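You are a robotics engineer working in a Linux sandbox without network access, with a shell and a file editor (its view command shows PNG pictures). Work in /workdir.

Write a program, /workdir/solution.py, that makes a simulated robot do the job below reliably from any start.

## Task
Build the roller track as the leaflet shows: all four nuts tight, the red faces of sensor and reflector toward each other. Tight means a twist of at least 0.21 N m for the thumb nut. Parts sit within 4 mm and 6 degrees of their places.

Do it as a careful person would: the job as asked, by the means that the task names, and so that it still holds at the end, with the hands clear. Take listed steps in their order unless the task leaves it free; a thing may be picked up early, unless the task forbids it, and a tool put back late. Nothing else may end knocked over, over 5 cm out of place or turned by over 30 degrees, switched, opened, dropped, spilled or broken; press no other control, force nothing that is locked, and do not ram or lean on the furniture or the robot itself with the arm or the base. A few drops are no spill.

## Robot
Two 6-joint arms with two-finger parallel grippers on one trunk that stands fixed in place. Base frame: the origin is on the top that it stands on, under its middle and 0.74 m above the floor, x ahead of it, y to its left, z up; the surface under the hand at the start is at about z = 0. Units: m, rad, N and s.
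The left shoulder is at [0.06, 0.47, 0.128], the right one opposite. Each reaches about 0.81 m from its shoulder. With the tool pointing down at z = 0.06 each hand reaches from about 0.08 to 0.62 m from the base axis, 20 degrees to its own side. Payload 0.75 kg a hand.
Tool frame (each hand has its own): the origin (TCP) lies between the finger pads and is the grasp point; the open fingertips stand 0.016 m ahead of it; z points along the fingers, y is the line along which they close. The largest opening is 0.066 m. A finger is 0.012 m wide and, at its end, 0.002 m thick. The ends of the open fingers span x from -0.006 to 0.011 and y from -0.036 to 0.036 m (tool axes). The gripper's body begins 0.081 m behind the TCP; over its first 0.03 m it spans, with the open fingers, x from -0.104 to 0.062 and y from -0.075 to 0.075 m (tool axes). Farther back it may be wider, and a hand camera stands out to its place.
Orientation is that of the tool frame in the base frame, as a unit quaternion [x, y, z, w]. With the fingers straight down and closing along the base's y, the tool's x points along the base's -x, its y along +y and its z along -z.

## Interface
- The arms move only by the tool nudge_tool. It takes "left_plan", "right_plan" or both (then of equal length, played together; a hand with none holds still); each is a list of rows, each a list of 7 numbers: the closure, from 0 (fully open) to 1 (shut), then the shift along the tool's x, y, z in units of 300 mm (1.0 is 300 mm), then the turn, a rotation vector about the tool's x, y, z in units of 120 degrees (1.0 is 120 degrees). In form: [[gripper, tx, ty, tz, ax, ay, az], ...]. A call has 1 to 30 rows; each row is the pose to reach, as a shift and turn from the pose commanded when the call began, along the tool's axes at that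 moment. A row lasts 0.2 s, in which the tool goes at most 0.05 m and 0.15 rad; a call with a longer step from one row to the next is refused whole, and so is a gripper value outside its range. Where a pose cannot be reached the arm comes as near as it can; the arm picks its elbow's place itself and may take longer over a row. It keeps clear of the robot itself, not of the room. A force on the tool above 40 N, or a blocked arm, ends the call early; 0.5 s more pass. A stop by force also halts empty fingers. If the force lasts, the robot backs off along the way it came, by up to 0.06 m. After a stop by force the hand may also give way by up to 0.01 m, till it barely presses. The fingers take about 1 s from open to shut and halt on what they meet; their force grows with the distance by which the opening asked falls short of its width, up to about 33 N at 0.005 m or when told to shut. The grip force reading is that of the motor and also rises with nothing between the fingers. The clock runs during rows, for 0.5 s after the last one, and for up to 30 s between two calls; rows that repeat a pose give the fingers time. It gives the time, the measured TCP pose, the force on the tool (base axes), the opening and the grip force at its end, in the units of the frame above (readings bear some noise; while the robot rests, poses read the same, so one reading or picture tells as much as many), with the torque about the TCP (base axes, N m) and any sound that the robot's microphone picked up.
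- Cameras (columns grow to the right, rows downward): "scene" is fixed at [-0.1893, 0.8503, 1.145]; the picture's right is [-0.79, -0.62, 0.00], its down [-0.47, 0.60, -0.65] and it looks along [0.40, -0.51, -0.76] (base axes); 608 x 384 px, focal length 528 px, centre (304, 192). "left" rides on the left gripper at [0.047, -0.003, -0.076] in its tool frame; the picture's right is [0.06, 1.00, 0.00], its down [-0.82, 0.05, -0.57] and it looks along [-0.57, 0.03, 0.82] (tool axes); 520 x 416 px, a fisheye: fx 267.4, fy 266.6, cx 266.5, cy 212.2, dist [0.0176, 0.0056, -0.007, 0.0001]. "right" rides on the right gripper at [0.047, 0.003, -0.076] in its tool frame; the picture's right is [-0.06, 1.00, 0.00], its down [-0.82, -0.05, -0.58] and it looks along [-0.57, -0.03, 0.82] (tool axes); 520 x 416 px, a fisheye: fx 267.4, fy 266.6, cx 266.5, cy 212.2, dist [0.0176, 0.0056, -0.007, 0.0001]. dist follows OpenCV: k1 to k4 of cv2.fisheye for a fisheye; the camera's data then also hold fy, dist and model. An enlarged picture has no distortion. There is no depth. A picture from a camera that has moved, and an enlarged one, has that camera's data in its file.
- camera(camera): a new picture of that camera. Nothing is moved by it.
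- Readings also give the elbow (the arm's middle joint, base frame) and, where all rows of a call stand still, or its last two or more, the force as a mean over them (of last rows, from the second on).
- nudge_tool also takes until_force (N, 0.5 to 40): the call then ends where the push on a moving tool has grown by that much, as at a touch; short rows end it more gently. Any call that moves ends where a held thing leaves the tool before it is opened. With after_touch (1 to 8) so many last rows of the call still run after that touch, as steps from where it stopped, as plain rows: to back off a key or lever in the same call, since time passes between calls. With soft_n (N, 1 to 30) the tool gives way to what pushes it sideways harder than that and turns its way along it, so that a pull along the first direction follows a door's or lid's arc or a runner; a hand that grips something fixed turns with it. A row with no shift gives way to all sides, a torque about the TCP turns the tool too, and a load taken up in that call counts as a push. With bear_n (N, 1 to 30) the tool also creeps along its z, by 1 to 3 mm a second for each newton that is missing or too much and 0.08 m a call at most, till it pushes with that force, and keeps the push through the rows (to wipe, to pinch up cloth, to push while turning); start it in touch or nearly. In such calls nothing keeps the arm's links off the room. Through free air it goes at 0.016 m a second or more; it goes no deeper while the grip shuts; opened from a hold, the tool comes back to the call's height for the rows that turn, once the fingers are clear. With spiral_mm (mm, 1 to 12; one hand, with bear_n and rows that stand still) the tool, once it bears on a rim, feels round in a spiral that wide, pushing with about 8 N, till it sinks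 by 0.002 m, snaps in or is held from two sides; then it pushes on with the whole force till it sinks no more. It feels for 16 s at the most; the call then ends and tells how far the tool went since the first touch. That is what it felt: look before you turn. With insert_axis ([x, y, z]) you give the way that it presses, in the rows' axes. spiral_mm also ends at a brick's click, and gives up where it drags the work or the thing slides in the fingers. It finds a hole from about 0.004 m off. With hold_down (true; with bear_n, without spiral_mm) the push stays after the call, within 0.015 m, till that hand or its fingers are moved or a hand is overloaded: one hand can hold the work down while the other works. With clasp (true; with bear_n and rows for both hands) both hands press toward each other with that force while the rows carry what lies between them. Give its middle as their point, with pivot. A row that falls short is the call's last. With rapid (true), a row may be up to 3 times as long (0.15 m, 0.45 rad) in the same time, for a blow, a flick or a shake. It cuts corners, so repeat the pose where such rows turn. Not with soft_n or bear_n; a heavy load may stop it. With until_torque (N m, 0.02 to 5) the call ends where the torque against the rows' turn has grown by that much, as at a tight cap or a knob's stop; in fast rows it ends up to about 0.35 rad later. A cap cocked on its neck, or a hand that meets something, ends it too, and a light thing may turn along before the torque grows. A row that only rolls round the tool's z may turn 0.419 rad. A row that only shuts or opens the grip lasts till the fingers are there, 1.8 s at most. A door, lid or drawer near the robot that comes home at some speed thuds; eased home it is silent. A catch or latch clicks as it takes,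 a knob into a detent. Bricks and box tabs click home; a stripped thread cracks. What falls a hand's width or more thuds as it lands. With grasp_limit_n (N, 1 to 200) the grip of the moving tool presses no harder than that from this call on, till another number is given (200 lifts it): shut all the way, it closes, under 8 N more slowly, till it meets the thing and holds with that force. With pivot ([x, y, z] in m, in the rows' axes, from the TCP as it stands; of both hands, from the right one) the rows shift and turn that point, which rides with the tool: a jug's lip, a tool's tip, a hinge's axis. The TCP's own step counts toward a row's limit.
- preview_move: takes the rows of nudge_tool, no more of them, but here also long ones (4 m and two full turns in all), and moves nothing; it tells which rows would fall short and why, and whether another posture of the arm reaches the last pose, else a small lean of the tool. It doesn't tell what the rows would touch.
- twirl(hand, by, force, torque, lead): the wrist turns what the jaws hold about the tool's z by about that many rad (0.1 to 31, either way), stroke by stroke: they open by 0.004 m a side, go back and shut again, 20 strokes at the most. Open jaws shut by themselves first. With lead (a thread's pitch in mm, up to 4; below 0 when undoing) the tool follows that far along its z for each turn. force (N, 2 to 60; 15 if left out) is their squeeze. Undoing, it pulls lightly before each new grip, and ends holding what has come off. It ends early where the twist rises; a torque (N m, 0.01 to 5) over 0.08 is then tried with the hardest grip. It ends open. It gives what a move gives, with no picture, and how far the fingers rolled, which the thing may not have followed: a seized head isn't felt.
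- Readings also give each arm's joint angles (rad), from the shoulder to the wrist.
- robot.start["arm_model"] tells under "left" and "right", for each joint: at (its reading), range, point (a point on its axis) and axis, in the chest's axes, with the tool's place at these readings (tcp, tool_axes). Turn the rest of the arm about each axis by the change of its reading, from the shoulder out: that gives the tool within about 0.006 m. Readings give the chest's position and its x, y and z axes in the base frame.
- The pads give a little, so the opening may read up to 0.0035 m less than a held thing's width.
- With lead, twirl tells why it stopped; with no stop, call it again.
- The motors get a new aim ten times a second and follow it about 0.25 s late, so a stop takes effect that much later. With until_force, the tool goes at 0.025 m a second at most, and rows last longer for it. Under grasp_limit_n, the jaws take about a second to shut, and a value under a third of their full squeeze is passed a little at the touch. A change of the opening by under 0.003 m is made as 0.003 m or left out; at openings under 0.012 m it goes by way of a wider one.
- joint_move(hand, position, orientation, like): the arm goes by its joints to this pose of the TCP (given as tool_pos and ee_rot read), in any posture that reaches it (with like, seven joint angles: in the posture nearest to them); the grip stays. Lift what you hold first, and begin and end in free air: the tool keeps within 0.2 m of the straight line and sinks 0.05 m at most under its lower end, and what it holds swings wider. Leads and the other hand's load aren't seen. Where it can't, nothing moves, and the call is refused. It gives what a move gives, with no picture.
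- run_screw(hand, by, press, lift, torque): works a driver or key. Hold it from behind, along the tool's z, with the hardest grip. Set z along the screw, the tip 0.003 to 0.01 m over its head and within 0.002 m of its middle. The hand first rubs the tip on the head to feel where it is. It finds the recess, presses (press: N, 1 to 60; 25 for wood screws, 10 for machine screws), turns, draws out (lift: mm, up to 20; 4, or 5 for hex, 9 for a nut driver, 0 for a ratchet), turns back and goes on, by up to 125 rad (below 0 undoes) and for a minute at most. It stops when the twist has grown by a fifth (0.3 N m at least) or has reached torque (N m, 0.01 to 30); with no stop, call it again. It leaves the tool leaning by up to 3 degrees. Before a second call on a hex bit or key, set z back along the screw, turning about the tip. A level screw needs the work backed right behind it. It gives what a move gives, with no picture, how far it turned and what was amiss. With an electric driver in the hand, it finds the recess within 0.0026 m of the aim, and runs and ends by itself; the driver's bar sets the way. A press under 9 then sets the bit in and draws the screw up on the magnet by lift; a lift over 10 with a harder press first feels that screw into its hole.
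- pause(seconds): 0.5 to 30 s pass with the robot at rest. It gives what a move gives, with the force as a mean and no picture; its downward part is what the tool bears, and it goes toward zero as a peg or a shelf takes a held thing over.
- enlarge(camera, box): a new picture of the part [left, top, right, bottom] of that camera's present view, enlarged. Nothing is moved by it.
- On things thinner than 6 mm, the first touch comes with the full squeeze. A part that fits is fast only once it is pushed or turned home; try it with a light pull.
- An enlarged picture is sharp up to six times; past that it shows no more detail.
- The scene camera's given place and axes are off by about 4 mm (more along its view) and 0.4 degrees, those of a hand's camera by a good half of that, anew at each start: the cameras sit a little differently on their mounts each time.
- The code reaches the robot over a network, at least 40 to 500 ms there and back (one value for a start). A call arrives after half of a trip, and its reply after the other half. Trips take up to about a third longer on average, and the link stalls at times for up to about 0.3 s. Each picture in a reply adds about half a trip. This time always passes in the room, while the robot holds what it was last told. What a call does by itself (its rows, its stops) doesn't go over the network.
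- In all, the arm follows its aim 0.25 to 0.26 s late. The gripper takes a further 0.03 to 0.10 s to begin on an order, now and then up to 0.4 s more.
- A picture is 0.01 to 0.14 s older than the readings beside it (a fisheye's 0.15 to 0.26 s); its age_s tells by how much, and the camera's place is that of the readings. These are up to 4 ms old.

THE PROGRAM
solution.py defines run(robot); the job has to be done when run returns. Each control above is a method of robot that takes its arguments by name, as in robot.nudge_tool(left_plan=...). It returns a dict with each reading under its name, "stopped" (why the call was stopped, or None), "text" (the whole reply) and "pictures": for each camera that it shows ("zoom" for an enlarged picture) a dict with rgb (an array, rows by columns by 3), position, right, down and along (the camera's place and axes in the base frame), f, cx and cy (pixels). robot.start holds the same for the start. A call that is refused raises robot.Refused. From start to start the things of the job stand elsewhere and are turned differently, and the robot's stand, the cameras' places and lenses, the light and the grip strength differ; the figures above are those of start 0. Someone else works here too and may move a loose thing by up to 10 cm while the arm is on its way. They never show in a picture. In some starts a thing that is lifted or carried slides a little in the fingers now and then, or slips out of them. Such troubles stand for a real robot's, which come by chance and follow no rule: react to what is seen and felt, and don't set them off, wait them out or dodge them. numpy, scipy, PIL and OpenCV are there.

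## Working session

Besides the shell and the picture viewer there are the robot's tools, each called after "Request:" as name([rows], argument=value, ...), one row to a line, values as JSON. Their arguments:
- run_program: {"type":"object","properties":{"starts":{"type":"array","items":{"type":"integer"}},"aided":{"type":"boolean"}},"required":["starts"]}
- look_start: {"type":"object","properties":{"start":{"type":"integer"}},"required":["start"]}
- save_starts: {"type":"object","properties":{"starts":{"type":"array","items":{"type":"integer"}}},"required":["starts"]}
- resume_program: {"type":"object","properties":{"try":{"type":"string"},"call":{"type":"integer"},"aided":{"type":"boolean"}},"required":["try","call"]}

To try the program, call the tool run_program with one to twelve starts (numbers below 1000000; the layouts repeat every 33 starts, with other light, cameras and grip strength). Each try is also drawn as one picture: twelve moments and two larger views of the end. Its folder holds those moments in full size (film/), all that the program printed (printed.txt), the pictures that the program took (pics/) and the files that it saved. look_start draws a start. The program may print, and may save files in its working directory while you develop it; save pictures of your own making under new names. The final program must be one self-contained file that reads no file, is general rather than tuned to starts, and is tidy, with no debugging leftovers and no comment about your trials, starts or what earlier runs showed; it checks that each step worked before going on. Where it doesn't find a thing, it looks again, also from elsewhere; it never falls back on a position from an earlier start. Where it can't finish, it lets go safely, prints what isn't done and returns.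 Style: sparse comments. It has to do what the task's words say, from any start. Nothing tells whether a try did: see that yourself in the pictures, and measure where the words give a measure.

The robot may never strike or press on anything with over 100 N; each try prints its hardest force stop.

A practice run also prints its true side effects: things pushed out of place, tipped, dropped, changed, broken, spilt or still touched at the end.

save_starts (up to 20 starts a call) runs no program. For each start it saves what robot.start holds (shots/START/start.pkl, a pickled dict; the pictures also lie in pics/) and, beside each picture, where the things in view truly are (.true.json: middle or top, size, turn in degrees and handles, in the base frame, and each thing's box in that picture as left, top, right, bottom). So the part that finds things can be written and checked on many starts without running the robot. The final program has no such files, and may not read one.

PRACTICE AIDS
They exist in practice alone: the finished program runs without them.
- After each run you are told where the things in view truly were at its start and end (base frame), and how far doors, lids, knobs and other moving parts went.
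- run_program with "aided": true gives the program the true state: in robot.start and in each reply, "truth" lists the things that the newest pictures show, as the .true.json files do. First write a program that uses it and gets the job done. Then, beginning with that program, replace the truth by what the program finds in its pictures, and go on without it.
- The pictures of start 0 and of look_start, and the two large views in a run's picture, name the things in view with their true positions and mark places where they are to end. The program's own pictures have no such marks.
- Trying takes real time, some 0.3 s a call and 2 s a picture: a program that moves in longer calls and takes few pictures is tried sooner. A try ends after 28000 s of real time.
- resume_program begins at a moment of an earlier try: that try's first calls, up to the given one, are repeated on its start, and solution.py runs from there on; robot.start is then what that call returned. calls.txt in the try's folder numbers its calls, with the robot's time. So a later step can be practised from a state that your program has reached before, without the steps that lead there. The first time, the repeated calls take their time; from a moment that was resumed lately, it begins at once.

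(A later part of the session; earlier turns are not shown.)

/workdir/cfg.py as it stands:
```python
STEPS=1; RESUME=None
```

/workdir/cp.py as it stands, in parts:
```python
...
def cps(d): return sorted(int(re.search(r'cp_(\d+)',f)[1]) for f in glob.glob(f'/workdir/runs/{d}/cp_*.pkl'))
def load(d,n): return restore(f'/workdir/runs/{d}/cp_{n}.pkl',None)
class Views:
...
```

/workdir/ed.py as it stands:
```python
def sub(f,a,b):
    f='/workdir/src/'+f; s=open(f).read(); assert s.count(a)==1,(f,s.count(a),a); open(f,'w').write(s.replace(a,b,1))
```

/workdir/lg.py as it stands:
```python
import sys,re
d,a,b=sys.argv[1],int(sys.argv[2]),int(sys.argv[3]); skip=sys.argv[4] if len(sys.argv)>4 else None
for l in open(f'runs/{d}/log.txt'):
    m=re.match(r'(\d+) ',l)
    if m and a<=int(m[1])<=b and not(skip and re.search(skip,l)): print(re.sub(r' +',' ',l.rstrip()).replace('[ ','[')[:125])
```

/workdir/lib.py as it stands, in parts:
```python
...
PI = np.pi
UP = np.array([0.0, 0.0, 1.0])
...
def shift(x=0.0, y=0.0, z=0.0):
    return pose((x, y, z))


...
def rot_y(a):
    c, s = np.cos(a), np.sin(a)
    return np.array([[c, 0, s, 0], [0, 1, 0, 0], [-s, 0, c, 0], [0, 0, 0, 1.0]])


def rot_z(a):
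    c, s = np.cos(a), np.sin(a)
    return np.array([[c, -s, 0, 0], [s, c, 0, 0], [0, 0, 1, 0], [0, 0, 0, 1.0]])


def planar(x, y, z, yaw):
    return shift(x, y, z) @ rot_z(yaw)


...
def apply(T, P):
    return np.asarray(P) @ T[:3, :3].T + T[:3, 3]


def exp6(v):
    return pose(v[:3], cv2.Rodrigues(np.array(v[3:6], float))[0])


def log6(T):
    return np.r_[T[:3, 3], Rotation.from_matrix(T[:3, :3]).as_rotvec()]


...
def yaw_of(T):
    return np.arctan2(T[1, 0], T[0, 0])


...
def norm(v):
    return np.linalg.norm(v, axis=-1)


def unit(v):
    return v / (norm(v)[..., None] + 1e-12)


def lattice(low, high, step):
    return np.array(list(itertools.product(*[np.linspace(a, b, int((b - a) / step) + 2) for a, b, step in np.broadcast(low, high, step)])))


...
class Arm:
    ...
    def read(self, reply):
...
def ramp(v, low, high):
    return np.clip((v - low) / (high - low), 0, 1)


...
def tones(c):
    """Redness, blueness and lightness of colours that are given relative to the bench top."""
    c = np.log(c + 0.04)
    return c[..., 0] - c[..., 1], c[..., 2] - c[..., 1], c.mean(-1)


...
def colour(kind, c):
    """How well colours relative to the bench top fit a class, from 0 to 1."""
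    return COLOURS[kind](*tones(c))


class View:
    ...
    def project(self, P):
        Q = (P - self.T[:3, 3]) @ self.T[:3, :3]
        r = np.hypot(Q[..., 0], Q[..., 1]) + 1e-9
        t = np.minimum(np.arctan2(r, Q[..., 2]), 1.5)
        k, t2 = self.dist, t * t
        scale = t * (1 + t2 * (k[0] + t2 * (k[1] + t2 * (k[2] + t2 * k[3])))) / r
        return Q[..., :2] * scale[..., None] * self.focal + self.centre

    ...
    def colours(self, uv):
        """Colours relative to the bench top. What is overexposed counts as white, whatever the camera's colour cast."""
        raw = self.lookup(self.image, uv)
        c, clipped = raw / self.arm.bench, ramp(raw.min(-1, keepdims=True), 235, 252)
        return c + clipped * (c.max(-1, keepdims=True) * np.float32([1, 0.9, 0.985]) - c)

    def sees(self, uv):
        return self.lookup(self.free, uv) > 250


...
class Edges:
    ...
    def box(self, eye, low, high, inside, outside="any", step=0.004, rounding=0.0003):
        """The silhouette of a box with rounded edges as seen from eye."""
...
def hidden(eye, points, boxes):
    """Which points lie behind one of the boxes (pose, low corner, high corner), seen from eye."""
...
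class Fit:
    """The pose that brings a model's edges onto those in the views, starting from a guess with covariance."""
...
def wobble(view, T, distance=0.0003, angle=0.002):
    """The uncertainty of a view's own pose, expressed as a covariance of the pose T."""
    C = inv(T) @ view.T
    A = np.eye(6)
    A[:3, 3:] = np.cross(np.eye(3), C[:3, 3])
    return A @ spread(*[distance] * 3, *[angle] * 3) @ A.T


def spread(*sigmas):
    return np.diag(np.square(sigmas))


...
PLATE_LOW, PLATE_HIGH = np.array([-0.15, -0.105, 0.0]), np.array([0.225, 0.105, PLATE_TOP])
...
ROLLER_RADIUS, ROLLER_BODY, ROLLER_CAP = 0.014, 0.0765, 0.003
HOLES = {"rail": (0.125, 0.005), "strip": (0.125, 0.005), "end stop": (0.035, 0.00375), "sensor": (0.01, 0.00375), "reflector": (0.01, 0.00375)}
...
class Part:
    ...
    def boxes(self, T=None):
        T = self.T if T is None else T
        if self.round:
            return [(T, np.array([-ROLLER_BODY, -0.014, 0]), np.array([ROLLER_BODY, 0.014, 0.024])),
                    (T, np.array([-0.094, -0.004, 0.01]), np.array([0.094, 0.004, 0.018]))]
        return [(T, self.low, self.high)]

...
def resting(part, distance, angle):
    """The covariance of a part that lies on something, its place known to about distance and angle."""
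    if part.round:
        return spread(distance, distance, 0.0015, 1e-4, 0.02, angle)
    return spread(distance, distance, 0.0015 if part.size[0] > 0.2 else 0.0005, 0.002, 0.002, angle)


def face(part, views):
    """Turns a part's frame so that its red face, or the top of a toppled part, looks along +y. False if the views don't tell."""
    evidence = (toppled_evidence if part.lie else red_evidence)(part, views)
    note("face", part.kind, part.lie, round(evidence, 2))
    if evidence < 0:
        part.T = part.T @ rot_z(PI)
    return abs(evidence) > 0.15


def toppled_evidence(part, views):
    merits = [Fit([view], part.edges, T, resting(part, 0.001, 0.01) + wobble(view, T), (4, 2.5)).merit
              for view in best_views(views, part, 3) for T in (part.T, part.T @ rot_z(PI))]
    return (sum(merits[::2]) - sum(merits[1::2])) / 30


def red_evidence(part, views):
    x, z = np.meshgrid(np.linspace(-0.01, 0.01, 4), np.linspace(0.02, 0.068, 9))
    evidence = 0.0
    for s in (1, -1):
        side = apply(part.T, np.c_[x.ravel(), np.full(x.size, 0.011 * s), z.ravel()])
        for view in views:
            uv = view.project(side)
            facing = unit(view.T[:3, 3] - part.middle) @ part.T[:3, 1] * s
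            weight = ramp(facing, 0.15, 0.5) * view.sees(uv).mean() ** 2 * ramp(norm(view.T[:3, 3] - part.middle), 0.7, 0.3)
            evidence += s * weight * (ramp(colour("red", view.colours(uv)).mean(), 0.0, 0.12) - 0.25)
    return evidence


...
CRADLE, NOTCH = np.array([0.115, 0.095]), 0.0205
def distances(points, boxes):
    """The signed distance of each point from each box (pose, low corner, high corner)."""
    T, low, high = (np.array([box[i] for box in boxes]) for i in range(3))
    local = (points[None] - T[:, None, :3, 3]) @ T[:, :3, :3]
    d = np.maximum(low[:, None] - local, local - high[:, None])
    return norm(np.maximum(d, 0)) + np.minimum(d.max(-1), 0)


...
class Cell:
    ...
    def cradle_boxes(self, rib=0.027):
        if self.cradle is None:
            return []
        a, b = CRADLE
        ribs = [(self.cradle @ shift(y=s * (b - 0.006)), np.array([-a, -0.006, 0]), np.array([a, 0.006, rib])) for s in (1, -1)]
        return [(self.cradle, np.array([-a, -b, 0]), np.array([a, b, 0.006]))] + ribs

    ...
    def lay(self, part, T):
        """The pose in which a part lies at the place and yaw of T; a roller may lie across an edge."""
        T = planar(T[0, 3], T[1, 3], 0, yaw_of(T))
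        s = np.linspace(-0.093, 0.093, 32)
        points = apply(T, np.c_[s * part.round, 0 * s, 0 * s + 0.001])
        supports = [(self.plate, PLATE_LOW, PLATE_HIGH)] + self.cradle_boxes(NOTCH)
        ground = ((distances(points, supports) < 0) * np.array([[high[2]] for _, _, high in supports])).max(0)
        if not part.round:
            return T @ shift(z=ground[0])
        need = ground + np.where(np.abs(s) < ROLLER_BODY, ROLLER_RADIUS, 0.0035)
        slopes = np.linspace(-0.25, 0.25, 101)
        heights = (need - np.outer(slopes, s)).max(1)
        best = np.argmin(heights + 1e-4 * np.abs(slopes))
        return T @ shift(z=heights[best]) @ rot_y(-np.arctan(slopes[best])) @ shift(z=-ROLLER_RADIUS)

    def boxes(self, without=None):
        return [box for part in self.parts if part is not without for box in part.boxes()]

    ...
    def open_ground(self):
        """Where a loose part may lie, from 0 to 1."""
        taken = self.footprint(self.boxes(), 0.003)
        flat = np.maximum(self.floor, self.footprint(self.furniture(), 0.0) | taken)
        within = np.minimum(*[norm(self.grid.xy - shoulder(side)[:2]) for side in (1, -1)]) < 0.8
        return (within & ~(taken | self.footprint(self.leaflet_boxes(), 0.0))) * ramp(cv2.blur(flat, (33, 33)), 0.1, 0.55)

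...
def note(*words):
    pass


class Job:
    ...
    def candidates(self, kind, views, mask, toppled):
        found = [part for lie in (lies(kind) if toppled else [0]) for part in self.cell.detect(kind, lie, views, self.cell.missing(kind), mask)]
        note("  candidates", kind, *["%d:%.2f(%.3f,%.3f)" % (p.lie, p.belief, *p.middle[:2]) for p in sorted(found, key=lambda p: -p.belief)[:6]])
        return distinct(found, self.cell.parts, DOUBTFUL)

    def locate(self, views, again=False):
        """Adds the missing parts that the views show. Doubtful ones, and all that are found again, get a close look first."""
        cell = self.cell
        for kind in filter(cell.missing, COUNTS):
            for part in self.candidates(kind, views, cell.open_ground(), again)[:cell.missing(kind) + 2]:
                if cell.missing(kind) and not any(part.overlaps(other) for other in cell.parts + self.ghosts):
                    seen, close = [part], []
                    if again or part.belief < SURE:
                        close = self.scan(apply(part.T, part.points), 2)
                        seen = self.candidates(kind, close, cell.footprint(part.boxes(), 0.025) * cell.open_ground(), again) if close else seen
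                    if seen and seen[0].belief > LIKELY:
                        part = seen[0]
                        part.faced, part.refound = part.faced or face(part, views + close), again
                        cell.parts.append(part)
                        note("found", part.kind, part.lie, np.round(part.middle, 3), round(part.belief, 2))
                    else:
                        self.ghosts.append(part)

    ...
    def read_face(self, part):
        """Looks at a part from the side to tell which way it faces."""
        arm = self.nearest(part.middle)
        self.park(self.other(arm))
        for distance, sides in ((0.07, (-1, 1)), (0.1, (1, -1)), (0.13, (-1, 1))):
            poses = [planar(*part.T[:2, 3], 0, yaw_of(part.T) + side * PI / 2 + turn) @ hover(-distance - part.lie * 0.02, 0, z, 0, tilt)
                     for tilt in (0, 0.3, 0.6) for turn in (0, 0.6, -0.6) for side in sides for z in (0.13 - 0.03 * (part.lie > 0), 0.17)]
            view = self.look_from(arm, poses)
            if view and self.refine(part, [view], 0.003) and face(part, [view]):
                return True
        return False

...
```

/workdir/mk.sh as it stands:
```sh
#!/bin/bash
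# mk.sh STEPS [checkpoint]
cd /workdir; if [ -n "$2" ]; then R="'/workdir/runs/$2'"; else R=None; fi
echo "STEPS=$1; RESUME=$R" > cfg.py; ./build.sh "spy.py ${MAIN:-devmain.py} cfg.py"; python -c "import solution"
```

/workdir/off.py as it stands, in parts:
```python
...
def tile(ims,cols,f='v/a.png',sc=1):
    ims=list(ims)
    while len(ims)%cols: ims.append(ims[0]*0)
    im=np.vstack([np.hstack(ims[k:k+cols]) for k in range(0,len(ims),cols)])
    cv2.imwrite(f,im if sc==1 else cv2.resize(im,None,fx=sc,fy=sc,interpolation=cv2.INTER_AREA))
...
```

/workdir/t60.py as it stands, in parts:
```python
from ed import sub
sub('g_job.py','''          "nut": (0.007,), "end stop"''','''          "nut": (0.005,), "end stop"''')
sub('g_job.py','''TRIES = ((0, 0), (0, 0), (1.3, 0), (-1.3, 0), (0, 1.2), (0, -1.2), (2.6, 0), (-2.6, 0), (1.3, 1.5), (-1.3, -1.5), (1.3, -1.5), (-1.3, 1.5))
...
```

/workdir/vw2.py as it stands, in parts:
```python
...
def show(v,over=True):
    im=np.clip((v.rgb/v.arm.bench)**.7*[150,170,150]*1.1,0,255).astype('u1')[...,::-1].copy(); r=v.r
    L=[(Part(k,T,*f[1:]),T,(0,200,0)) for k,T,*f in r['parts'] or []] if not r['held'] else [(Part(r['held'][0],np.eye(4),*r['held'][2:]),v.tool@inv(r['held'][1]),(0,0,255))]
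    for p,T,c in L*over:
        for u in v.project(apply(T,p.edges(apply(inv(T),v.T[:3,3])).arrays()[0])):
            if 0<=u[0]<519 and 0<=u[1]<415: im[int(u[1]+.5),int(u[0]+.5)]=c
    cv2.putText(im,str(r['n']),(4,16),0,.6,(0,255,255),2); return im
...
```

```bash
cd /workdir && cat src/b_vision.py; cat vw2.py; cat cp.py
```

```text
# ------------------------------------------------------------------ vision

def ramp(v, low, high):
    return np.clip((v - low) / (high - low), 0, 1)


def bench_colour(pictures):
    """The colour of the green bench top in a camera; all other colours are judged against it."""
    c = np.concatenate([cv2.blur(p[:200, 60:-60].astype(np.float32), (5, 5))[::3, ::3].reshape(-1, 3) for p in pictures]) + 2
    red, blue = np.log(c[:, 0] / c[:, 1]), np.log(c[:, 2] / c[:, 1])
    green = -(red + blue) / 2
    plain = (np.abs(red - blue) < 0.35) & (green < 0.42) & (c[:, 1] > 0.55 * np.percentile(c[:, 1], 85))
    pick = plain & (np.abs(green - np.percentile(green[plain], 75)) < 0.03)
    return np.median(c[pick], axis=0)


def tones(c):
    """Redness, blueness and lightness of colours that are given relative to the bench top."""
    c = np.log(c + 0.04)
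    return c[..., 0] - c[..., 1], c[..., 2] - c[..., 1], c.mean(-1)


COLOURS = {
    "bench": lambda r, b, light: ramp(np.hypot(r, b), 0.075, 0.035) * ramp(light, -1.2, -0.8),
    "greenish": lambda r, b, light: ramp(np.hypot(r, b), 0.17, 0.07) * ramp(light, -1.0, -0.6),
    "plate": lambda r, b, light: ramp(np.hypot(r - 0.02, b - 0.135), 0.075, 0.04),
    "grey": lambda r, b, light: ramp(np.hypot(r - 0.105, b - 0.09), 0.09, 0.05),
    "white": lambda r, b, light: COLOURS["grey"](r, b, light) * ramp(light, -0.3, 0.0),
    "steel": lambda r, b, light: COLOURS["grey"](r, b, light) * ramp(light, -0.55, 0.1),
    "black": lambda r, b, light: COLOURS["grey"](r, b, light) * ramp(light, -0.15, -0.35),
    "yellow": lambda r, b, light: ramp(b, -0.2, -0.35) * ramp(r, 0.34, 0.27),
    "orange": lambda r, b, light: ramp(r, 0.3, 0.42) * ramp(b, -0.06, -0.16),
    "red": lambda r, b, light: ramp(r, 0.3, 0.45) * ramp(b, -0.16, -0.06),
    "warm": lambda r, b, light: ramp(r, 0.15, 0.4),
    "blue": lambda r, b, light: ramp(b - r, 0.22, 0.38),
    "any": lambda r, b, light: np.ones_like(r)}


def colour(kind, c):
    """How well colours relative to the bench top fit a class, from 0 to 1."""
    return COLOURS[kind](*tones(c))


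class View:
    """A picture of a hand camera. Its pose follows the arm's calibration."""

    def __init__(self, arm, picture):
        self.arm, self.q, self.opening = arm, arm.q, arm.opening
        self.rgb = picture["rgb"]
        self.image = cv2.GaussianBlur(self.rgb.astype(np.float32), (0, 0), 0.7)
        self.focal = np.array([picture["f"], picture.get("fy", picture["f"])])
        self.centre = np.array([picture["cx"], picture["cy"]]) - 0.5
        self.dist = picture.get("dist")
        axes = Rotation.from_matrix(np.array([picture[k] for k in ("right", "down", "along")]).T).as_matrix()
        self.on_tool = inv(forward(arm.side, arm.q)) @ pose(picture["position"], axes)
        self.update()

    def placed(self, offsets, mount):
        return forward(self.arm.side, self.q + offsets) @ self.on_tool @ exp6(mount)

    def update(self):
        self.tool = forward(self.arm.side, self.q + self.arm.offsets)
        self.T = self.placed(self.arm.offsets, self.arm.mount)
        self.free = np.zeros(self.rgb.shape[:2], np.uint8)
        cv2.circle(self.free, tuple(int(c) for c in self.centre), int(self.focal[0]), 255, -1)
        for finger in fingers(self.opening):
            self.cover(apply(self.tool, finger))

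    def project(self, P):
        Q = (P - self.T[:3, 3]) @ self.T[:3, :3]
        r = np.hypot(Q[..., 0], Q[..., 1]) + 1e-9
        t = np.minimum(np.arctan2(r, Q[..., 2]), 1.5)
        k, t2 = self.dist, t * t
        scale = t * (1 + t2 * (k[0] + t2 * (k[1] + t2 * (k[2] + t2 * k[3])))) / r
        return Q[..., :2] * scale[..., None] * self.focal + self.centre

    def cover(self, outline, margin=3):
        """Marks a closed outline in space as hiding what lies behind it."""
        dense = np.concatenate([np.linspace(a, b, 8) for a, b in zip(outline, np.roll(outline, -1, 0))])
        pixels = [np.round(self.project(dense)).astype(np.int32)]
        cv2.fillPoly(self.free, pixels, 0)
        cv2.polylines(self.free, pixels, True, 0, 2 * margin)

    def lookup(self, image, uv):
        flat = uv.reshape(-1, 2).astype(np.float32)
        count = len(flat)
        grid = np.pad(flat, ((0, -count % 256 or 256 * (count == 0)), (0, 0))).reshape(-1, 256, 2)
        values = cv2.remap(image, grid, None, cv2.INTER_LINEAR)
        return values.reshape(-1, *image.shape[2:])[:count].reshape(*uv.shape[:-1], *image.shape[2:])

    def colours(self, uv):
        """Colours relative to the bench top. What is overexposed counts as white, whatever the camera's colour cast."""
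        raw = self.lookup(self.image, uv)
        c, clipped = raw / self.arm.bench, ramp(raw.min(-1, keepdims=True), 235, 252)
        return c + clipped * (c.max(-1, keepdims=True) * np.float32([1, 0.9, 0.985]) - c)

    def sees(self, uv):
        return self.lookup(self.free, uv) > 250


def fingers(opening):
    """Outlines of the fingers in the tool frame, as the hand's camera sees them."""
    shape = np.array([[-0.001, 0, 0.016], [0.009, 0, 0.016], [0.009, 0.002, 0.016], [0.017, 0.022, -0.028], [0.027, 0.026, -0.04],
                      [0.027, 0.03, -0.06], [0.03, 0.06, -0.075], [-0.02, 0.03, -0.08], [-0.028, 0.007, -0.06], [-0.029, 0.0055, -0.043]])
    return [(shape + [0, opening / 2, 0]) * [1, s, 1] for s in (1, -1)]


class Edges:
    """Points on the edges of a thing, with their directions and the colours to be seen inside and outside."""

    def __init__(self):
        self.parts = []

    def add(self, points, along, outward, inside, outside="any"):
        points = np.atleast_2d(points)
        self.parts.append((points, np.broadcast_to(along, points.shape), np.broadcast_to(outward, points.shape), inside, outside))

    def line(self, a, b, outward, inside, outside="any", step=0.004):
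        a, b = np.asarray(a, float), np.asarray(b, float)
        n = max(1, int(norm(b - a) / step))
        self.add(a + (b - a) * ((np.arange(n) + 0.5) / n)[:, None], unit(b - a), outward, inside, outside)

    def polygon(self, corners, z, inside, outside="any", step=0.004):
        corners = np.c_[corners, np.full(len(corners), z)]
        for a, b in zip(corners, np.roll(corners, -1, 0)):
            self.line(a, b, np.cross(unit(b - a), UP), inside, outside, step)

    def box(self, eye, low, high, inside, outside="any", step=0.004, rounding=0.0003):
        """The silhouette of a box with rounded edges as seen from eye."""
        ends = np.array([np.add(low, rounding), np.subtract(high, rounding)])
        for i, j, k in ((0, 1, 2), (1, 2, 0), (2, 0, 1)):
            for m, n in itertools.product((0, 1), repeat=2):
                if ((eye[j] - ends[m, j]) * (2 * m - 1) > 0) != ((eye[k] - ends[n, k]) * (2 * n - 1) > 0):
                    line = ends.copy()
                    line[:, j], line[:, k] = ends[m, j], ends[n, k]
                    outward = unit(np.cross(line[1] - line[0], eye - line[0]))
                    outward *= np.sign(outward[j] * (2 * m - 1) + outward[k] * (2 * n - 1))
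                    self.line(*(line + rounding * outward), outward, inside, outside, step)

    def rod(self, eye, a, b, radius, inside, outside="any", step=0.004):
        """The two long silhouettes of a cylinder."""
        along = unit(b - a)
        toward = eye - a - along * ((eye - a) @ along)
        lean = min(radius / norm(toward), 1.0)
        for s in (1, -1):
            outward = unit(toward) * lean + s * np.cross(along, unit(toward)) * np.sqrt(1 - lean ** 2)
            self.line(a + radius * outward, b + radius * outward, outward, inside, outside, step)

    def hole(self, centre, radius, count=10, axis=UP):
        a = np.arange(count) * 2 * PI / count
        outward = np.outer(np.cos(a), [1, 0, 0]) + np.outer(np.sin(a), np.cross(axis, [1, 0, 0]))
        self.add(centre + radius * outward, np.cross(axis, outward), outward, "dark")

    def arrays(self):
        points, along, outward = (np.concatenate([p[i] for p in self.parts]) for i in range(3))
        cues = np.concatenate([[p[3] + " " + p[4]] * len(p[0]) for p in self.parts])
        return points, along, outward, cues


def hidden(eye, points, boxes):
    """Which points lie behind one of the boxes (pose, low corner, high corner), seen from eye."""
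    behind = np.zeros(len(points), bool)
    for T, low, high in boxes:
        back = inv(T)
        start = apply(back, eye)
        way = apply(back, points) - start
        way[np.abs(way) < 1e-9] = 1e-9
        a, b = (low - start) / way, (high - start) / way
        enter, leave = np.minimum(a, b).max(1), np.maximum(a, b).min(1)
        behind |= (enter < leave) & (enter > 0) & (enter < 0.995)
    return behind


def trace(view, edges, T, reach, boxes=()):
    """Searches across each visible model edge. Gives points, pixels found, normals and their quality."""
    points, along, outward, cues = edges(apply(inv(T), view.T[:3, 3])).arrays()
    uv = view.project(apply(T, points))
    keep = view.sees(uv)
    keep[keep] = ~hidden(view.T[:3, 3], apply(T, points[keep]), boxes)
    points, along, outward, cues, uv = points[keep], along[keep], outward[keep], cues[keep], uv[keep]
    tangent = unit(view.project(apply(T, points + along * 1e-4)) - uv)
    normal = tangent[:, ::-1] * [1, -1]
    normal *= np.where(((view.project(apply(T, points + outward * 1e-4)) - uv) * normal).sum(1) < 0, -1, 1)[:, None]
    step, pad = 0.5, 5
    s = np.arange(-int(reach / step) - pad, int(reach / step) + pad + 1) * step
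    line = uv[:, None] + s[:, None] * normal[:, None]
    c = sum(view.colours(line + k * tangent[:, None]) for k in (-1.2, 0, 1.2)) / 3
    change = norm(c[:, pad + 2:2 - pad] - c[:, pad - 2:-2 - pad])
    ridge = norm(2 * c[:, pad:-pad] - c[:, pad + 3:3 - pad] - c[:, pad - 3:-3 - pad])
    fits = np.zeros_like(change)
    for cue in np.unique(cues):
        inside, outside = cue.split()
        rows = cues == cue
        inner, outer = c[rows, :-2 * pad], c[rows, 2 * pad:]
        if inside == "light":
            fits[rows] = ramp(tones(inner)[2] - tones(outer)[2], 0.05, 0.25)
        elif inside == "dark":
            fits[rows] = ramp(tones(outer)[2] - tones(inner)[2], 0.05, 0.25)
        elif inside == "seam":
            change[rows] = ridge[rows]
            fits[rows] = ramp(ridge[rows] / (norm(inner - outer) + 0.02), 0.5, 1.5)
        elif inside == "any":
            fits[rows] = ramp(norm(inner - outer) / norm(inner + outer + 0.1), 0.03, 0.1)
        else:
            fits[rows] = np.maximum(colour(inside, inner) - 0.8 * colour(inside, outer), 0)
        fits[rows] *= colour(outside, outer)
    peak = np.zeros_like(change, bool)
    peak[:, 1:-1] = (change[:, 1:-1] >= change[:, :-2]) & (change[:, 1:-1] > change[:, 2:])
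    s, line = s[pad:-pad], line[:, pad:-pad]
    quality = fits * peak * view.sees(line) * ramp(change, 0.02, 0.08)
    best = np.clip((quality * np.sqrt(change) * np.exp(-0.7 * (s / reach) ** 2)).argmax(1), 1, len(s) - 2)
    i = np.arange(len(best))
    a, b, d = change[i, best - 1], change[i, best], change[i, best + 1]
    found = s[best] + step * np.clip((a - d) / (2 * np.minimum(a - 2 * b + d, -1e-6)), -1, 1)
    return points, uv + found[:, None] * normal, normal, quality[i, best]


class Fit:
    """The pose that brings a model's edges onto those in the views, starting from a guess with covariance."""

    def __init__(self, views, edges, guess, covariance, reaches=(7, 4, 2.5), boxes=(), start=None):
        prior = np.linalg.inv(covariance)
        T = guess if start is None else start
        for reach in reaches:
            found = [(view, *trace(view, edges, T, reach, boxes)) for view in views]
            for _ in range(3):
                misses, rows, qualities = [], [], []
                for view, points, pixels, normal, quality in found:
                    at = [(view.project(apply(T, points + d)) * normal).sum(1) for d in np.r_[[[0, 0, 0]], np.eye(3) * 1e-5]]
                    slope = (np.array(at[1:]) - at[0]).T / 1e-5
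                    misses.append(at[0] - (pixels * normal).sum(1))
                    rows.append(np.c_[slope, np.cross(points, slope)])
                    qualities.append(quality)
                miss, J, quality = np.concatenate(misses), np.concatenate(rows), np.concatenate(qualities)
                weight = quality / (1 + (miss / (0.3 * reach)) ** 2) ** 2 / (0.6 + 0.25 * reach) ** 2
                self.information, self.pull = J.T @ (J * weight[:, None]), J.T @ (miss * weight)
                step = -np.linalg.solve(self.information + prior, self.pull + prior @ log6(inv(guess) @ T))
                self.pull = self.pull + self.information @ step
                T = T @ exp6(step)
        self.T = T
        self.seen = len(miss)
        self.points = np.concatenate([f[1] for f in found])
        self.agree = quality * ramp(np.abs(miss), 2.0, 1.0)
        self.support = self.agree.sum()
        self.score = self.support / max(self.seen, 1)
        self.covariance = np.linalg.inv(self.information + prior)
        pixels = np.concatenate([f[0].project(apply(T, f[1])) + 1000 * i for i, f in enumerate(found)])
        crowd = ramp(norm(pixels[:, None] - pixels), 3.5, 0).sum(1)
        change = log6(inv(guess) @ T)
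        self.merit = ((self.agree - 0.2) / crowd).sum() - 0.5 * change @ prior @ change


def wobble(view, T, distance=0.0003, angle=0.002):
    """The uncertainty of a view's own pose, expressed as a covariance of the pose T."""
    C = inv(T) @ view.T
    A = np.eye(6)
    A[:3, 3:] = np.cross(np.eye(3), C[:3, 3])
    return A @ spread(*[distance] * 3, *[angle] * 3) @ A.T


def spread(*sigmas):
    return np.diag(np.square(sigmas))


class Grid:
    """A raster over the bench; rows run along x and columns along y."""

    def __init__(self, low, high, cell):
        self.low, self.cell = np.array(low), cell
        x, y = np.meshgrid(np.arange(low[0], high[0], cell), np.arange(low[1], high[1], cell), indexing="ij")
        self.xy = np.stack([x, y], -1)

    def at(self, z):
        return np.concatenate([self.xy, np.full(self.xy.shape[:2] + (1,), z)], -1)

    def paint(self, view, z):
        """The view's colours on the level z, and how well it sees each cell."""
        points = self.at(z)
        uv = view.project(points)
        ray = view.T[:3, 3] - points
        steep = ray[..., 2] / norm(ray)
        return view.colours(uv), (view.sees(uv) * ramp(steep, 0.4, 0.9) * (0.3 / norm(ray))).astype(np.float32)

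    def share(self, views, z, kind):
        """How much of a colour class the views see on the level z, and how well they see each cell."""
        total, weights = 0.0, 0.0
        for view in views:
            c, weight = self.paint(view, z)
            total, weights = total + colour(kind, c) * weight, weights + weight
        return total / (weights + 1e-3), weights

    def stencil(self, rectangles, yaw):
        """A kernel that takes the weighted means over rectangles (x0, x1, y0, y1, weight) turned by yaw."""
        n = int(max(np.hypot(max(map(abs, r[:2])), max(map(abs, r[2:4]))) for r in rectangles) / self.cell) + 2
        i, j = np.mgrid[-n:n + 1, -n:n + 1] * self.cell
        x, y = i * np.cos(yaw) + j * np.sin(yaw), j * np.cos(yaw) - i * np.sin(yaw)
        kernel = np.zeros(x.shape)
        for x0, x1, y0, y1, weight in rectangles:
            area = np.clip(np.minimum(x - x0, x1 - x) / self.cell + 0.5, 0, 1) * np.clip(np.minimum(y - y0, y1 - y) / self.cell + 0.5, 0, 1)
            kernel += weight * area / area.sum()
        return kernel.astype(np.float32)

    def match(self, image, rectangles, yaw):
        return cv2.filter2D(image.astype(np.float32), -1, self.stencil(rectangles, yaw), borderType=cv2.BORDER_CONSTANT)

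    def peaks(self, scores, yaws, count, least, apart):
        """The best (score, x, y, yaw) in a stack of score maps, one for each yaw."""
        scores = np.array(scores)
        best, which = scores.max(0), scores.argmax(0)
        found = []
        while len(found) < count:
            at = np.unravel_index(best.argmax(), best.shape)
            if best[at] < least:
                break
            yaw = yaws[which[at]]
            found.append((float(best[at]), *self.xy[at], yaw))
            d = self.xy - self.xy[at]
            best[(np.abs(d @ [np.cos(yaw), np.sin(yaw)]) < apart[0]) & (np.abs(d @ [-np.sin(yaw), np.cos(yaw)]) < apart[1])] = -9
        return found


exec(open('cp.py').read())
import off
def show(v,over=True):
    im=np.clip((v.rgb/v.arm.bench)**.7*[150,170,150]*1.1,0,255).astype('u1')[...,::-1].copy(); r=v.r
    L=[(Part(k,T,*f[1:]),T,(0,200,0)) for k,T,*f in r['parts'] or []] if not r['held'] else [(Part(r['held'][0],np.eye(4),*r['held'][2:]),v.tool@inv(r['held'][1]),(0,0,255))]
    for p,T,c in L*over:
        for u in v.project(apply(T,p.edges(apply(inv(T),v.T[:3,3])).arrays()[0])):
            if 0<=u[0]<519 and 0<=u[1]<415: im[int(u[1]+.5),int(u[0]+.5)]=c
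    cv2.putText(im,str(r['n']),(4,16),0,.6,(0,255,255),2); return im
if __name__=='__main__':
    V=Views(sys.argv[1]); N=[int(n) for n in sys.argv[2:]]
    off.tile([show(V[n]) for n in N],min(len(N),int(os.environ.get('COLS',3))),sc=float(os.environ.get('SC',1)))
import glob,re,gzip,pickle,os,sys
exec(open('/workdir/lib.py').read()); exec(open('/workdir/spy.py').read())
np.set_printoptions(precision=3)
def note(*w):
    if VERB: print(*w)
VERB=False
def cps(d): return sorted(int(re.search(r'cp_(\d+)',f)[1]) for f in glob.glob(f'/workdir/runs/{d}/cp_*.pkl'))
def load(d,n): return restore(f'/workdir/runs/{d}/cp_{n}.pkl',None)
class Views:
    def __init__(s,d,job=None): s.R={r['n']:r for r in pickle.load(open(f'/workdir/runs/{d}/views.pkl','rb'))}; s.job=job
    def __iter__(s): return iter(s.R)
    def __getitem__(s,n):
        r=s.R[n]
        class A: pass
        a=A(); a.name=r['arm']; a.side=1 if a.name=='left' else -1; a.offsets,a.mount,a.bench=r['offsets'],r['mount'],r['bench']
        if s.job: a=s.job.arms[a.side<0]
        v=object.__new__(View); v.arm=a
        for k in ('q','opening','rgb','focal','centre','dist','on_tool'): setattr(v,k,r[k])
        v.image=cv2.GaussianBlur(v.rgb.astype(np.float32),(0,0),.7); v.update(); v.r=r
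        return v
def log(d): return [(int(m[1]),m[2]) for l in open(f'/workdir/runs/{d}/log.txt') for m in [re.match(r'(\d+) (.*)',l)] if m]
S28=[f'028_start{s}' for s in (0,2,3,5,7,9,12,13,17,22,24,25)]
```

```bash
cd /workdir && python lg.py 031_start6 217 224; python lg.py 031_start6 316 326; python lg.py 031_start6 416 419; SC=.75 python vw2.py 031_start6 221 223 318 321 324 358
```

```text
219 candidates reflector 2:0.73(0.264,0.323) 2:0.73(0.264,0.323) 1:0.58(0.318,0.133) 0:0.52(0.264,0.343) 0:0.50(0.445,0.458) 
223 candidates reflector 2:0.54(0.261,0.323) 2:0.54(0.261,0.323) 1:0.43(0.262,0.316) 1:0.43(0.262,0.316) 0:0.37(0.264,0.341) 
316 candidates reflector 2:0.59(0.264,0.313) 2:0.52(0.264,0.307) 2:0.38(0.265,0.354) 1:0.37(0.269,0.317) 1:0.37(0.269,0.317) 
316 face reflector 2 -0.05
316 found reflector 2 [0.264 0.307 0.017] 0.52
318 refine reflector 69 0.66 0.66 [-0.9 0.4 0.1 -0.2 0.5 -62.6]
318 face reflector 2 0.09
321 refine reflector 109 0.33 0.33 [1.2 -2.8 -0.1 -0.2 -0.1 15. ]
321 face reflector 2 0.0
324 refine reflector 80 0.77 0.77 [-1. 0.8 0.1 -0.2 0. -12.6]
324 face reflector 2 0.05
324 == stand up left reflector 2 [0. 0.014 0.02 ] [0.001 0.002 0.078] [0.18 -0.09]
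326 refine reflector 84 0.45 0.45 [-0.3 2.7 0.1 0.2 0.1 32.8]
416 refine sensor 74 0.92 0.92 [0.4 -0. 0.1 -0.6 -0.1 -11.3]
416 stands True
416 #### topple reflector x
418 refine reflector 79 0.39 0.39 [0.3 0.8 0.1 -0. -0.2 -16.2]
418 solution.py", line 2204, in run
```

View /workdir/v/a.png

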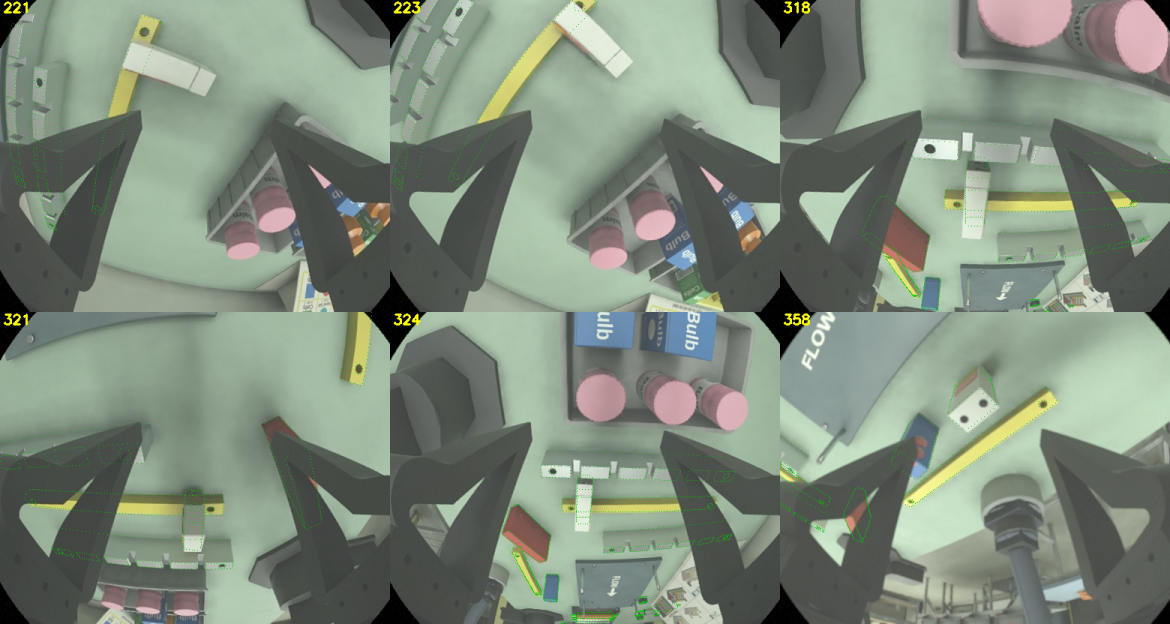

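```bash
cd /workdir
cat > p1.py <<'E'
from ed import sub
sub('e_find.py','''        """The pose in which a part lies at the place and yaw of T; a roller may lie across an edge."""
        T = planar(T[0, 3], T[1, 3], 0, yaw_of(T))
        s = np.linspace(-0.093, 0.093, 32)
        points = apply(T, np.c_[s * part.round, 0 * s, 0 * s + 0.001])
        supports = [(self.plate, PLATE_LOW, PLATE_HIGH)] + self.cradle_boxes(NOTCH)
        ground = ((distances(points, supports) < 0) * np.array([[high[2]] for _, _, high in supports])).max(0)
        if not part.round:
            return T @ shift(z=ground[0])
        need = ground + np.where(np.abs(s) < ROLLER_BODY, ROLLER_RADIUS, 0.0035)
        slopes = np.linspace(-0.25, 0.25, 101)
        heights = (need - np.outer(slopes, s)).max(1)
        best = np.argmin(heights + 1e-4 * np.abs(slopes))
        return T @ shift(z=heights[best]) @ rot_y(-np.arctan(slopes[best])) @ shift(z=-ROLLER_RADIUS)
''','''        """The pose in which a part lies at the place and yaw of T. A roller or a toppled part may be propped on something low."""
        T = planar(T[0, 3], T[1, 3], 0, yaw_of(T))
        axis = np.eye(3)[part.size[:2].argmax()]
        s = np.linspace(-1, 1, 33) * (part.high @ axis - 0.001)
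        supports = [(self.plate, PLATE_LOW, PLATE_HIGH)] + self.cradle_boxes(NOTCH)
        if part.lie:
            supports += [box for box in self.boxes(part) if box[2][2] < 0.03 and box[0][2, 3] < 0.004]
        inside = distances(apply(T, np.outer(s, axis) + 0.005 * UP), supports) < 0
        ground = (inside * np.array([[high[2]] for _, _, high in supports])).max(0)
        if not part.round and not part.lie:
            return T @ shift(z=ground[16])
        radius = ROLLER_RADIUS * part.round
        slopes = np.linspace(-0.45, 0.45, 181)
        heights = (ground + np.where(np.abs(s) < ROLLER_BODY, radius, radius / 4) - np.outer(slopes, s)).max(1)
        best = np.argmin(heights + 1e-4 * np.abs(slopes))
        return T @ exp6(np.r_[0, 0, heights[best], np.cross(axis, UP) * np.arctan(slopes[best])]) @ shift(z=-radius)
''')
sub('e_find.py','''    return spread(distance, distance, 0.0015 if part.size[0] > 0.2 else 0.0005, 0.002, 0.002, angle)
''','''    propped = 0.002 + 0.3 * norm(part.T[2, :2]) * (part.lie > 0)
    return spread(distance, distance, 0.0015 if part.size[0] > 0.2 else 0.0005, propped, propped, angle)
''')
sub('e_find.py','''    evidence = (toppled_evidence if part.lie else red_evidence)(part, views)
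    note("face", part.kind, part.lie, round(evidence, 2))
    if evidence < 0:
        part.T = part.T @ rot_z(PI)
    return abs(evidence) > 0.15


def toppled_evidence(part, views):
    merits = [Fit([view], part.edges, T, resting(part, 0.001, 0.01) + wobble(view, T), (4, 2.5)).merit
              for view in best_views(views, part, 3) for T in (part.T, part.T @ rot_z(PI))]
    return (sum(merits[::2]) - sum(merits[1::2])) / 30


def red_evidence(part, views):
    x, z = np.meshgrid(np.linspace(-0.01, 0.01, 4), np.linspace(0.02, 0.068, 9))
    evidence = 0.0
    for s in (1, -1):
        side = apply(part.T, np.c_[x.ravel(), np.full(x.size, 0.011 * s), z.ravel()])
        for view in views:
            uv = view.project(side)
            facing = unit(view.T[:3, 3] - part.middle) @ part.T[:3, 1] * s
            weight = ramp(facing, 0.15, 0.5) * view.sees(uv).mean() ** 2 * ramp(norm(view.T[:3, 3] - part.middle), 0.7, 0.3)
            evidence += s * weight * (ramp(colour("red", view.colours(uv)).mean(), 0.0, 0.12) - 0.25)
    return evidence
''','''    sign = slots_shown if part.kind == "rail" else holes_shown if part.lie else red_shown
    evidence = sum(s * sign(part, T, view, boxes) for view in views for s, T in ((1, part.T), (-1, part.T @ rot_z(PI))))
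    note("face", part.kind, part.lie, round(evidence, 2))
    if evidence < 0:
        part.T = part.T @ rot_z(PI)
    return abs(evidence) > 0.15


def red_shown(part, T, view, boxes):
    """How strongly a view speaks for the pose T by the red face."""
    uv = view.project(apply(T, lattice((-0.01, 0.011, 0.02), (0.01, 0.011, 0.068), (0.007, 1, 0.0065))))
    ray = view.T[:3, 3] - part.middle
    weight = ramp(unit(ray) @ T[:3, 1], 0.15, 0.5) * view.sees(uv).mean() ** 2 * ramp(norm(ray), 0.7, 0.3)
    return weight * (ramp(colour("red", view.colours(uv)).mean(), 0.0, 0.12) - 0.25)


def holes_shown(part, T, view, boxes):
    """How strongly a view speaks for the pose T of a toppled part by the dark holes in its underside."""
    evidence = 0.0
    for s in (1, -1):
        points = apply(T @ part.upright @ shift(s * HOLES[part.kind][0]), lattice((-0.0055, -0.007, 0), (0.0055, 0.007, 0), 0.0015))
        uv, ray = view.project(points), view.T[:3, 3] - points.mean(0)
        seen = view.sees(uv) & ~hidden(view.T[:3, 3], points, boxes)
        weight = ramp(-unit(ray) @ T[:3, 1], 0.25, 0.55) * seen.mean() ** 4 * ramp(norm(ray), 0.4, 0.22)
        contrast = np.subtract(*np.percentile(tones(view.colours(uv))[2], (50, 8)))
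        if weight > 0.05: note("    hole", round(weight, 2), round(contrast, 2))
        evidence += weight * (ramp(contrast, 0.1, 0.3) - 0.3)
    return evidence


def slots_shown(part, T, view, boxes):
    """How strongly a view speaks for the pose T of a toppled rail."""
    return Fit([view], part.edges, T, resting(part, 0.001, 0.01) + wobble(view, T), (4, 2.5), boxes).merit / 30
''')
sub('e_find.py','def face(part, views):','def face(part, views, boxes):')
sub('g_job.py','face(part, views + close)','face(part, views + close, cell.boxes())')
sub('g_job.py','face(part, [view])','face(part, [view], self.cell.boxes(part))')
E
python p1.py; cat build.sh; grep -n "lib.py" *.sh; cat spy.py | head -70
```

```text
#!/bin/bash
cd /workdir; cat src/*.py > lib.py; cat src/*.py $1 > solution.py
build.sh:2:cd /workdir; cat src/*.py > lib.py; cat src/*.py $1 > solution.py
import pickle as _pickle, time as _time, os as _os, sys as _sys
np.set_printoptions(suppress=True,linewidth=200,precision=3)
class Spy:
    def __init__(s,robot,n=0):
        s.robot=robot; s.start=robot.start; s.Refused=robot.Refused; s.log=[]; s.n=n; s.pics=0; s.t=0
    def __getattr__(s,name):
        if name.startswith('_'): raise AttributeError(name)
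        f=getattr(s.robot,name)
        def call(**kw):
            s.n+=1
            r=f(**kw); s.t=r.get('time_s',s.t)
            s.log.append((s.n,name,kw,{k:v for k,v in r.items() if k!='pictures'}))
            if r.get('stopped'): note('!',name,str(r['stopped'])[:160])
            return r
        return call
T0=_time.time(); SPY=None; LOG=[]; VIEWS=[]
def note(*w):
    LOG.append('%d %s'%(SPY.n if SPY else 0,' '.join(str(x) for x in w)))
    with open('log.txt','a') as f: f.write(LOG[-1]+'\n')
_CL=('Job','Arm','Calibration','Cell','Part','Seat','Grid','Grip','Move','Reach')
def _flat(o,memo):
    if isinstance(o,Spy): return ('@robot',)
    n=type(o).__name__
    if n in _CL or n=='View':
        if id(o) in memo: return ('@ref',id(o))
        memo[id(o)]=1
        return ('@obj',id(o),n,{k:_flat(v,memo) for k,v in o.__dict__.items() if not(n=='View' and k in('rgb','image','free')) and not(n=='Grid' and k=='xy')})
    if isinstance(o,list): return ['@list']+[_flat(x,memo) for x in o]
    if isinstance(o,tuple): return ('@tuple',)+tuple(_flat(x,memo) for x in o)
    if isinstance(o,dict): return ('@dict',)+tuple((_flat(k,memo),_flat(v,memo)) for k,v in o.items())
    return o
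def _unflat(o,memo,robot):
    if isinstance(o,list): return [_unflat(x,memo,robot) for x in o[1:]]
    if isinstance(o,tuple):
        if o[0]=='@robot': return robot
        if o[0]=='@ref': return memo[o[1]]
        if o[0]=='@tuple': return tuple(_unflat(x,memo,robot) for x in o[1:])
        if o[0]=='@dict': return {_unflat(k,memo,robot):_unflat(v,memo,robot) for k,v in o[1:]}
        x=object.__new__(globals()[o[2]]); memo[o[1]]=x
        for k,v in o[3].items(): setattr(x,k,_unflat(v,memo,robot))
        if o[2]=='Part':
            for k,v in dict(lie=0,upright=np.eye(4),tried=[],refound=False).items(): x.__dict__.setdefault(k,v)
        if o[2]=='Job':
            for k,v in dict(ghosts=[],rng=np.random.default_rng(0)).items(): x.__dict__.setdefault(k,v)
            for a in x.arms:
                if getattr(a,'open_view',None): a.open_view.rgb=np.zeros((416,520,3),'u1'); a.open_view.update()
        if o[2]=='Cell': x.grid=Cell(x.plate0 if hasattr(x,'plate0') else shift(0,x.grid.low[1]+.8)).grid; x.grid.xy=x.grid.xy[:x.floor.shape[0],:x.floor.shape[1]]
        return x
    return o
def checkpoint(job):
    import gzip
    with gzip.open('cp_%d.pkl'%SPY.n,'wb',1) as f: _pickle.dump(_flat(job,{}),f)
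def restore(f,robot):
    import gzip
    return _unflat(_pickle.load(gzip.open(f,'rb')),{},robot)
def start_job(robot,resume=None):
    global SPY
    SPY=Spy(robot,int(resume.split('_')[-1][:-4]) if resume else 0)
    if resume:
        job=restore(resume,SPY)
        if 'left_tool_pos' in robot.start:
            for a in job.arms: a.read(robot.start)
        for a in job.arms:
            if not getattr(a,'open_view',None):
                a.open_view=job.look(a); a.open_view.opening=.066; a.open_view.update()
    else: job=Job(SPY)
    look=Job.look
    def logged(self,arm):
        v=look(self,arm); SPY.pics+=1
        VIEWS.append(dict(n=SPY.n,arm=arm.name,q=v.q,opening=v.opening,rgb=v.rgb,focal=v.focal,centre=v.centre,dist=v.dist,on_tool=v.on_tool,offsets=arm.offsets,mount=arm.mount,bench=arm.bench,
```

```bash
cd /workdir && ./mk.sh 1 && cat > t80.py <<'E'
exec(open('cp.py').read())
def go(d,cp,kind,ns,ends):
    job=load(d,max(c for c in cps(d) if c<=cp)); V=Views(d,job); cell=job.cell
    if job.lost in cell.parts: cell.parts.remove(job.lost)
    views=[V[n] for n in V if ns[0]<=n<=ns[1]]
    global VERB
    VERB=True
    c=job.candidates(kind,views,cell.open_ground(),True); p=c[0]
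    print(d,kind,p.lie,p.middle,np.round(log6(p.T)[3:],2))
    for n in V:
        if ns[0]<=n<=ends:
            q=copy.copy(p); print(' view',n,end=' '); face(q,[V[n]],cell.boxes())
go('031_start6',215,'reflector',(217,223),223)
go('031_start6',300,'reflector',(313,316),326)
go('031_start6',75,'sensor',(76,82),86)
go('031_start6',375,'sensor',(377,383),387)
go('031_start7',131,'end stop',(133,139),151)
go('031_start7',220,'reflector',(222,228),232)
go('031_start7',298,'sensor',(300,306),315)
go('031_start7',329,'reflector',(331,337),343)
E
timeout 300 python t80.py | cut -c1-150 | paste -sd' ' | sed 's/  candidates/\n/g; s/ face [a-z ]* [12] / = /g; s/  */ /g'
```

```text
 reflector 2:0.83(0.263,0.322) 1:0.56(0.315,0.133) 0:0.46(0.443,0.459) 0:0.42(0.264,0.343) 1:0.42(0.262,0.324) 1:0.42(0.262,0.324) 031_start6 reflector 2 [0.263 0.322 0.026] [-0.05 0.38 3.1 ] view 217 = 0.0 view 219 = 0.0 view 221 = 0.0 view 223 = 0.0 
 reflector 2:0.90(0.263,0.310) 0:0.51(0.459,0.078) 0:0.45(0.272,0.455) 1:0.43(0.458,0.511) 1:0.39(0.451,0.535) 1:0.38(0.467,0.542) 031_start6 reflector 2 [0.263 0.31 0.029] [0. 0.48 3.05] view 314 hole 0.06 0.01 = 0.02 view 316 = 0.0 view 318 hole 0.19 0.22 hole 0.3 0.13 = 0.02 view 321 hole 1.0 0.36 hole 1.0 0.01 = -0.4 view 324 hole 0.14 0.51 hole 0.22 0.11 = 0.04 view 326 = 0.0 
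 sensor 1:0.89(0.133,0.173) 2:0.34(0.138,0.174) 2:0.30(0.125,0.175) 0:0.28(0.132,0.177) 2:0.23(0.153,0.181) 0:0.19(0.131,0.156) 031_start6 sensor 1 [0.133 0.173 0.011] [ 0. -0. -3.13] view 76 = 0.0 view 78 = 0.0 view 80 = 0.0 view 82 = 0.0 view 84 = 0.0 view 86 = 0.0 
 sensor 2:0.79(0.191,0.072) 1:0.34(0.193,0.071) 0:0.19(0.207,0.066) 0:0.14(0.168,0.090) 1:0.14(0.156,0.069) 1:0.13(0.180,0.097) 031_start6 sensor 2 [0.191 0.072 0.016] [ 0. -0. -1.65] view 379 = 0.0 view 381 = 0.0 view 383 = 0.0 view 385 = 0.0 view 387 = 0.0 
 end stop 1:0.98(0.163,0.236) 0:0.26(0.176,0.239) 0:0.12(0.156,0.250) 0:0.09(0.171,0.207) 0:0.07(0.186,0.224) 0:0.01(0.297,0.351) 031_start7 end stop 1 [0.163 0.236 0.011] [-0. 0. 1.05] view 133 = 0.0 view 135 = 0.0 view 137 = 0.0 view 139 = 0.0 view 141 hole 0.96 0.03 hole 0.96 0.03 = -0.58 view 144 hole 1.0 0.17 hole 1.0 0.09 = 0.27 view 147 hole 0.92 0.04 hole 0.92 0.03 = -0.55 view 149 = 0.0 view 151 = 0.0 
 reflector 1:0.86(0.143,-0.153) 2:0.77(0.164,0.204) 1:0.68(0.169,0.070) 1:0.68(0.221,0.073) 1:0.67(0.221,0.073) 1:0.65(0.169,0.070) 031_start7 reflector 1 [ 0.143 -0.153 0.011] [-0. -0. 3.02] view 222 = 0.0 view 224 = 0.0 view 226 = 0.0 view 228 = 0.0 view 230 = 0.0 view 232 = 0.0 
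 sensor 2:0.61(0.180,0.207) 1:0.23(0.180,0.207) 0:0.22(0.164,0.215) 1:0.17(0.158,0.184) 0:0.16(0.191,0.212) 2:0.14(0.170,0.191)Traceback (most recent call last):
  File "/workdir/t80.py", line 19, in <module>
    go('031_start7',298,'sensor',(300,306),315)
    ~~^^^^^^^^^^^^^^^^^^^^^^^^^^^^^^^^^^^^^^^^^
  File "/workdir/t80.py", line 8, in go
    c=job.candidates(kind,views,cell.open_ground(),True); p=c[0]
                                                            ~^^^
IndexError: list index out of range
```

```bash
cd /workdir && cat > t81.py <<'E'
exec(open('vw2.py').read().split("if __name__")[0])
ims=[]
for d,n,p in (('031_start6',321,(.263,.31,.02)),('031_start6',318,(.263,.31,.02)),('031_start7',144,(.163,.236,.01)),('031_start7',141,(.163,.236,.01)),('031_start7',304,(.18,.207,.02)),('031_start7',306,(.18,.207,.02)),('031_start7',309,(.18,.207,.02)),('031_start7',339,(.222,.293,.01))):
    v=Views(d)[n]; u=v.project(np.array(p)).astype(int); im=np.pad(show(v,False),((90,90),(90,90),(0,0)))
    ims.append(cv2.resize(im[u[1]+15:u[1]+165,u[0]+15:u[0]+165],None,fx=2,fy=2,interpolation=cv2.INTER_CUBIC))
off.tile(ims,4,sc=1)
E
timeout 100 python t81.py
```

```text
(no output)
```

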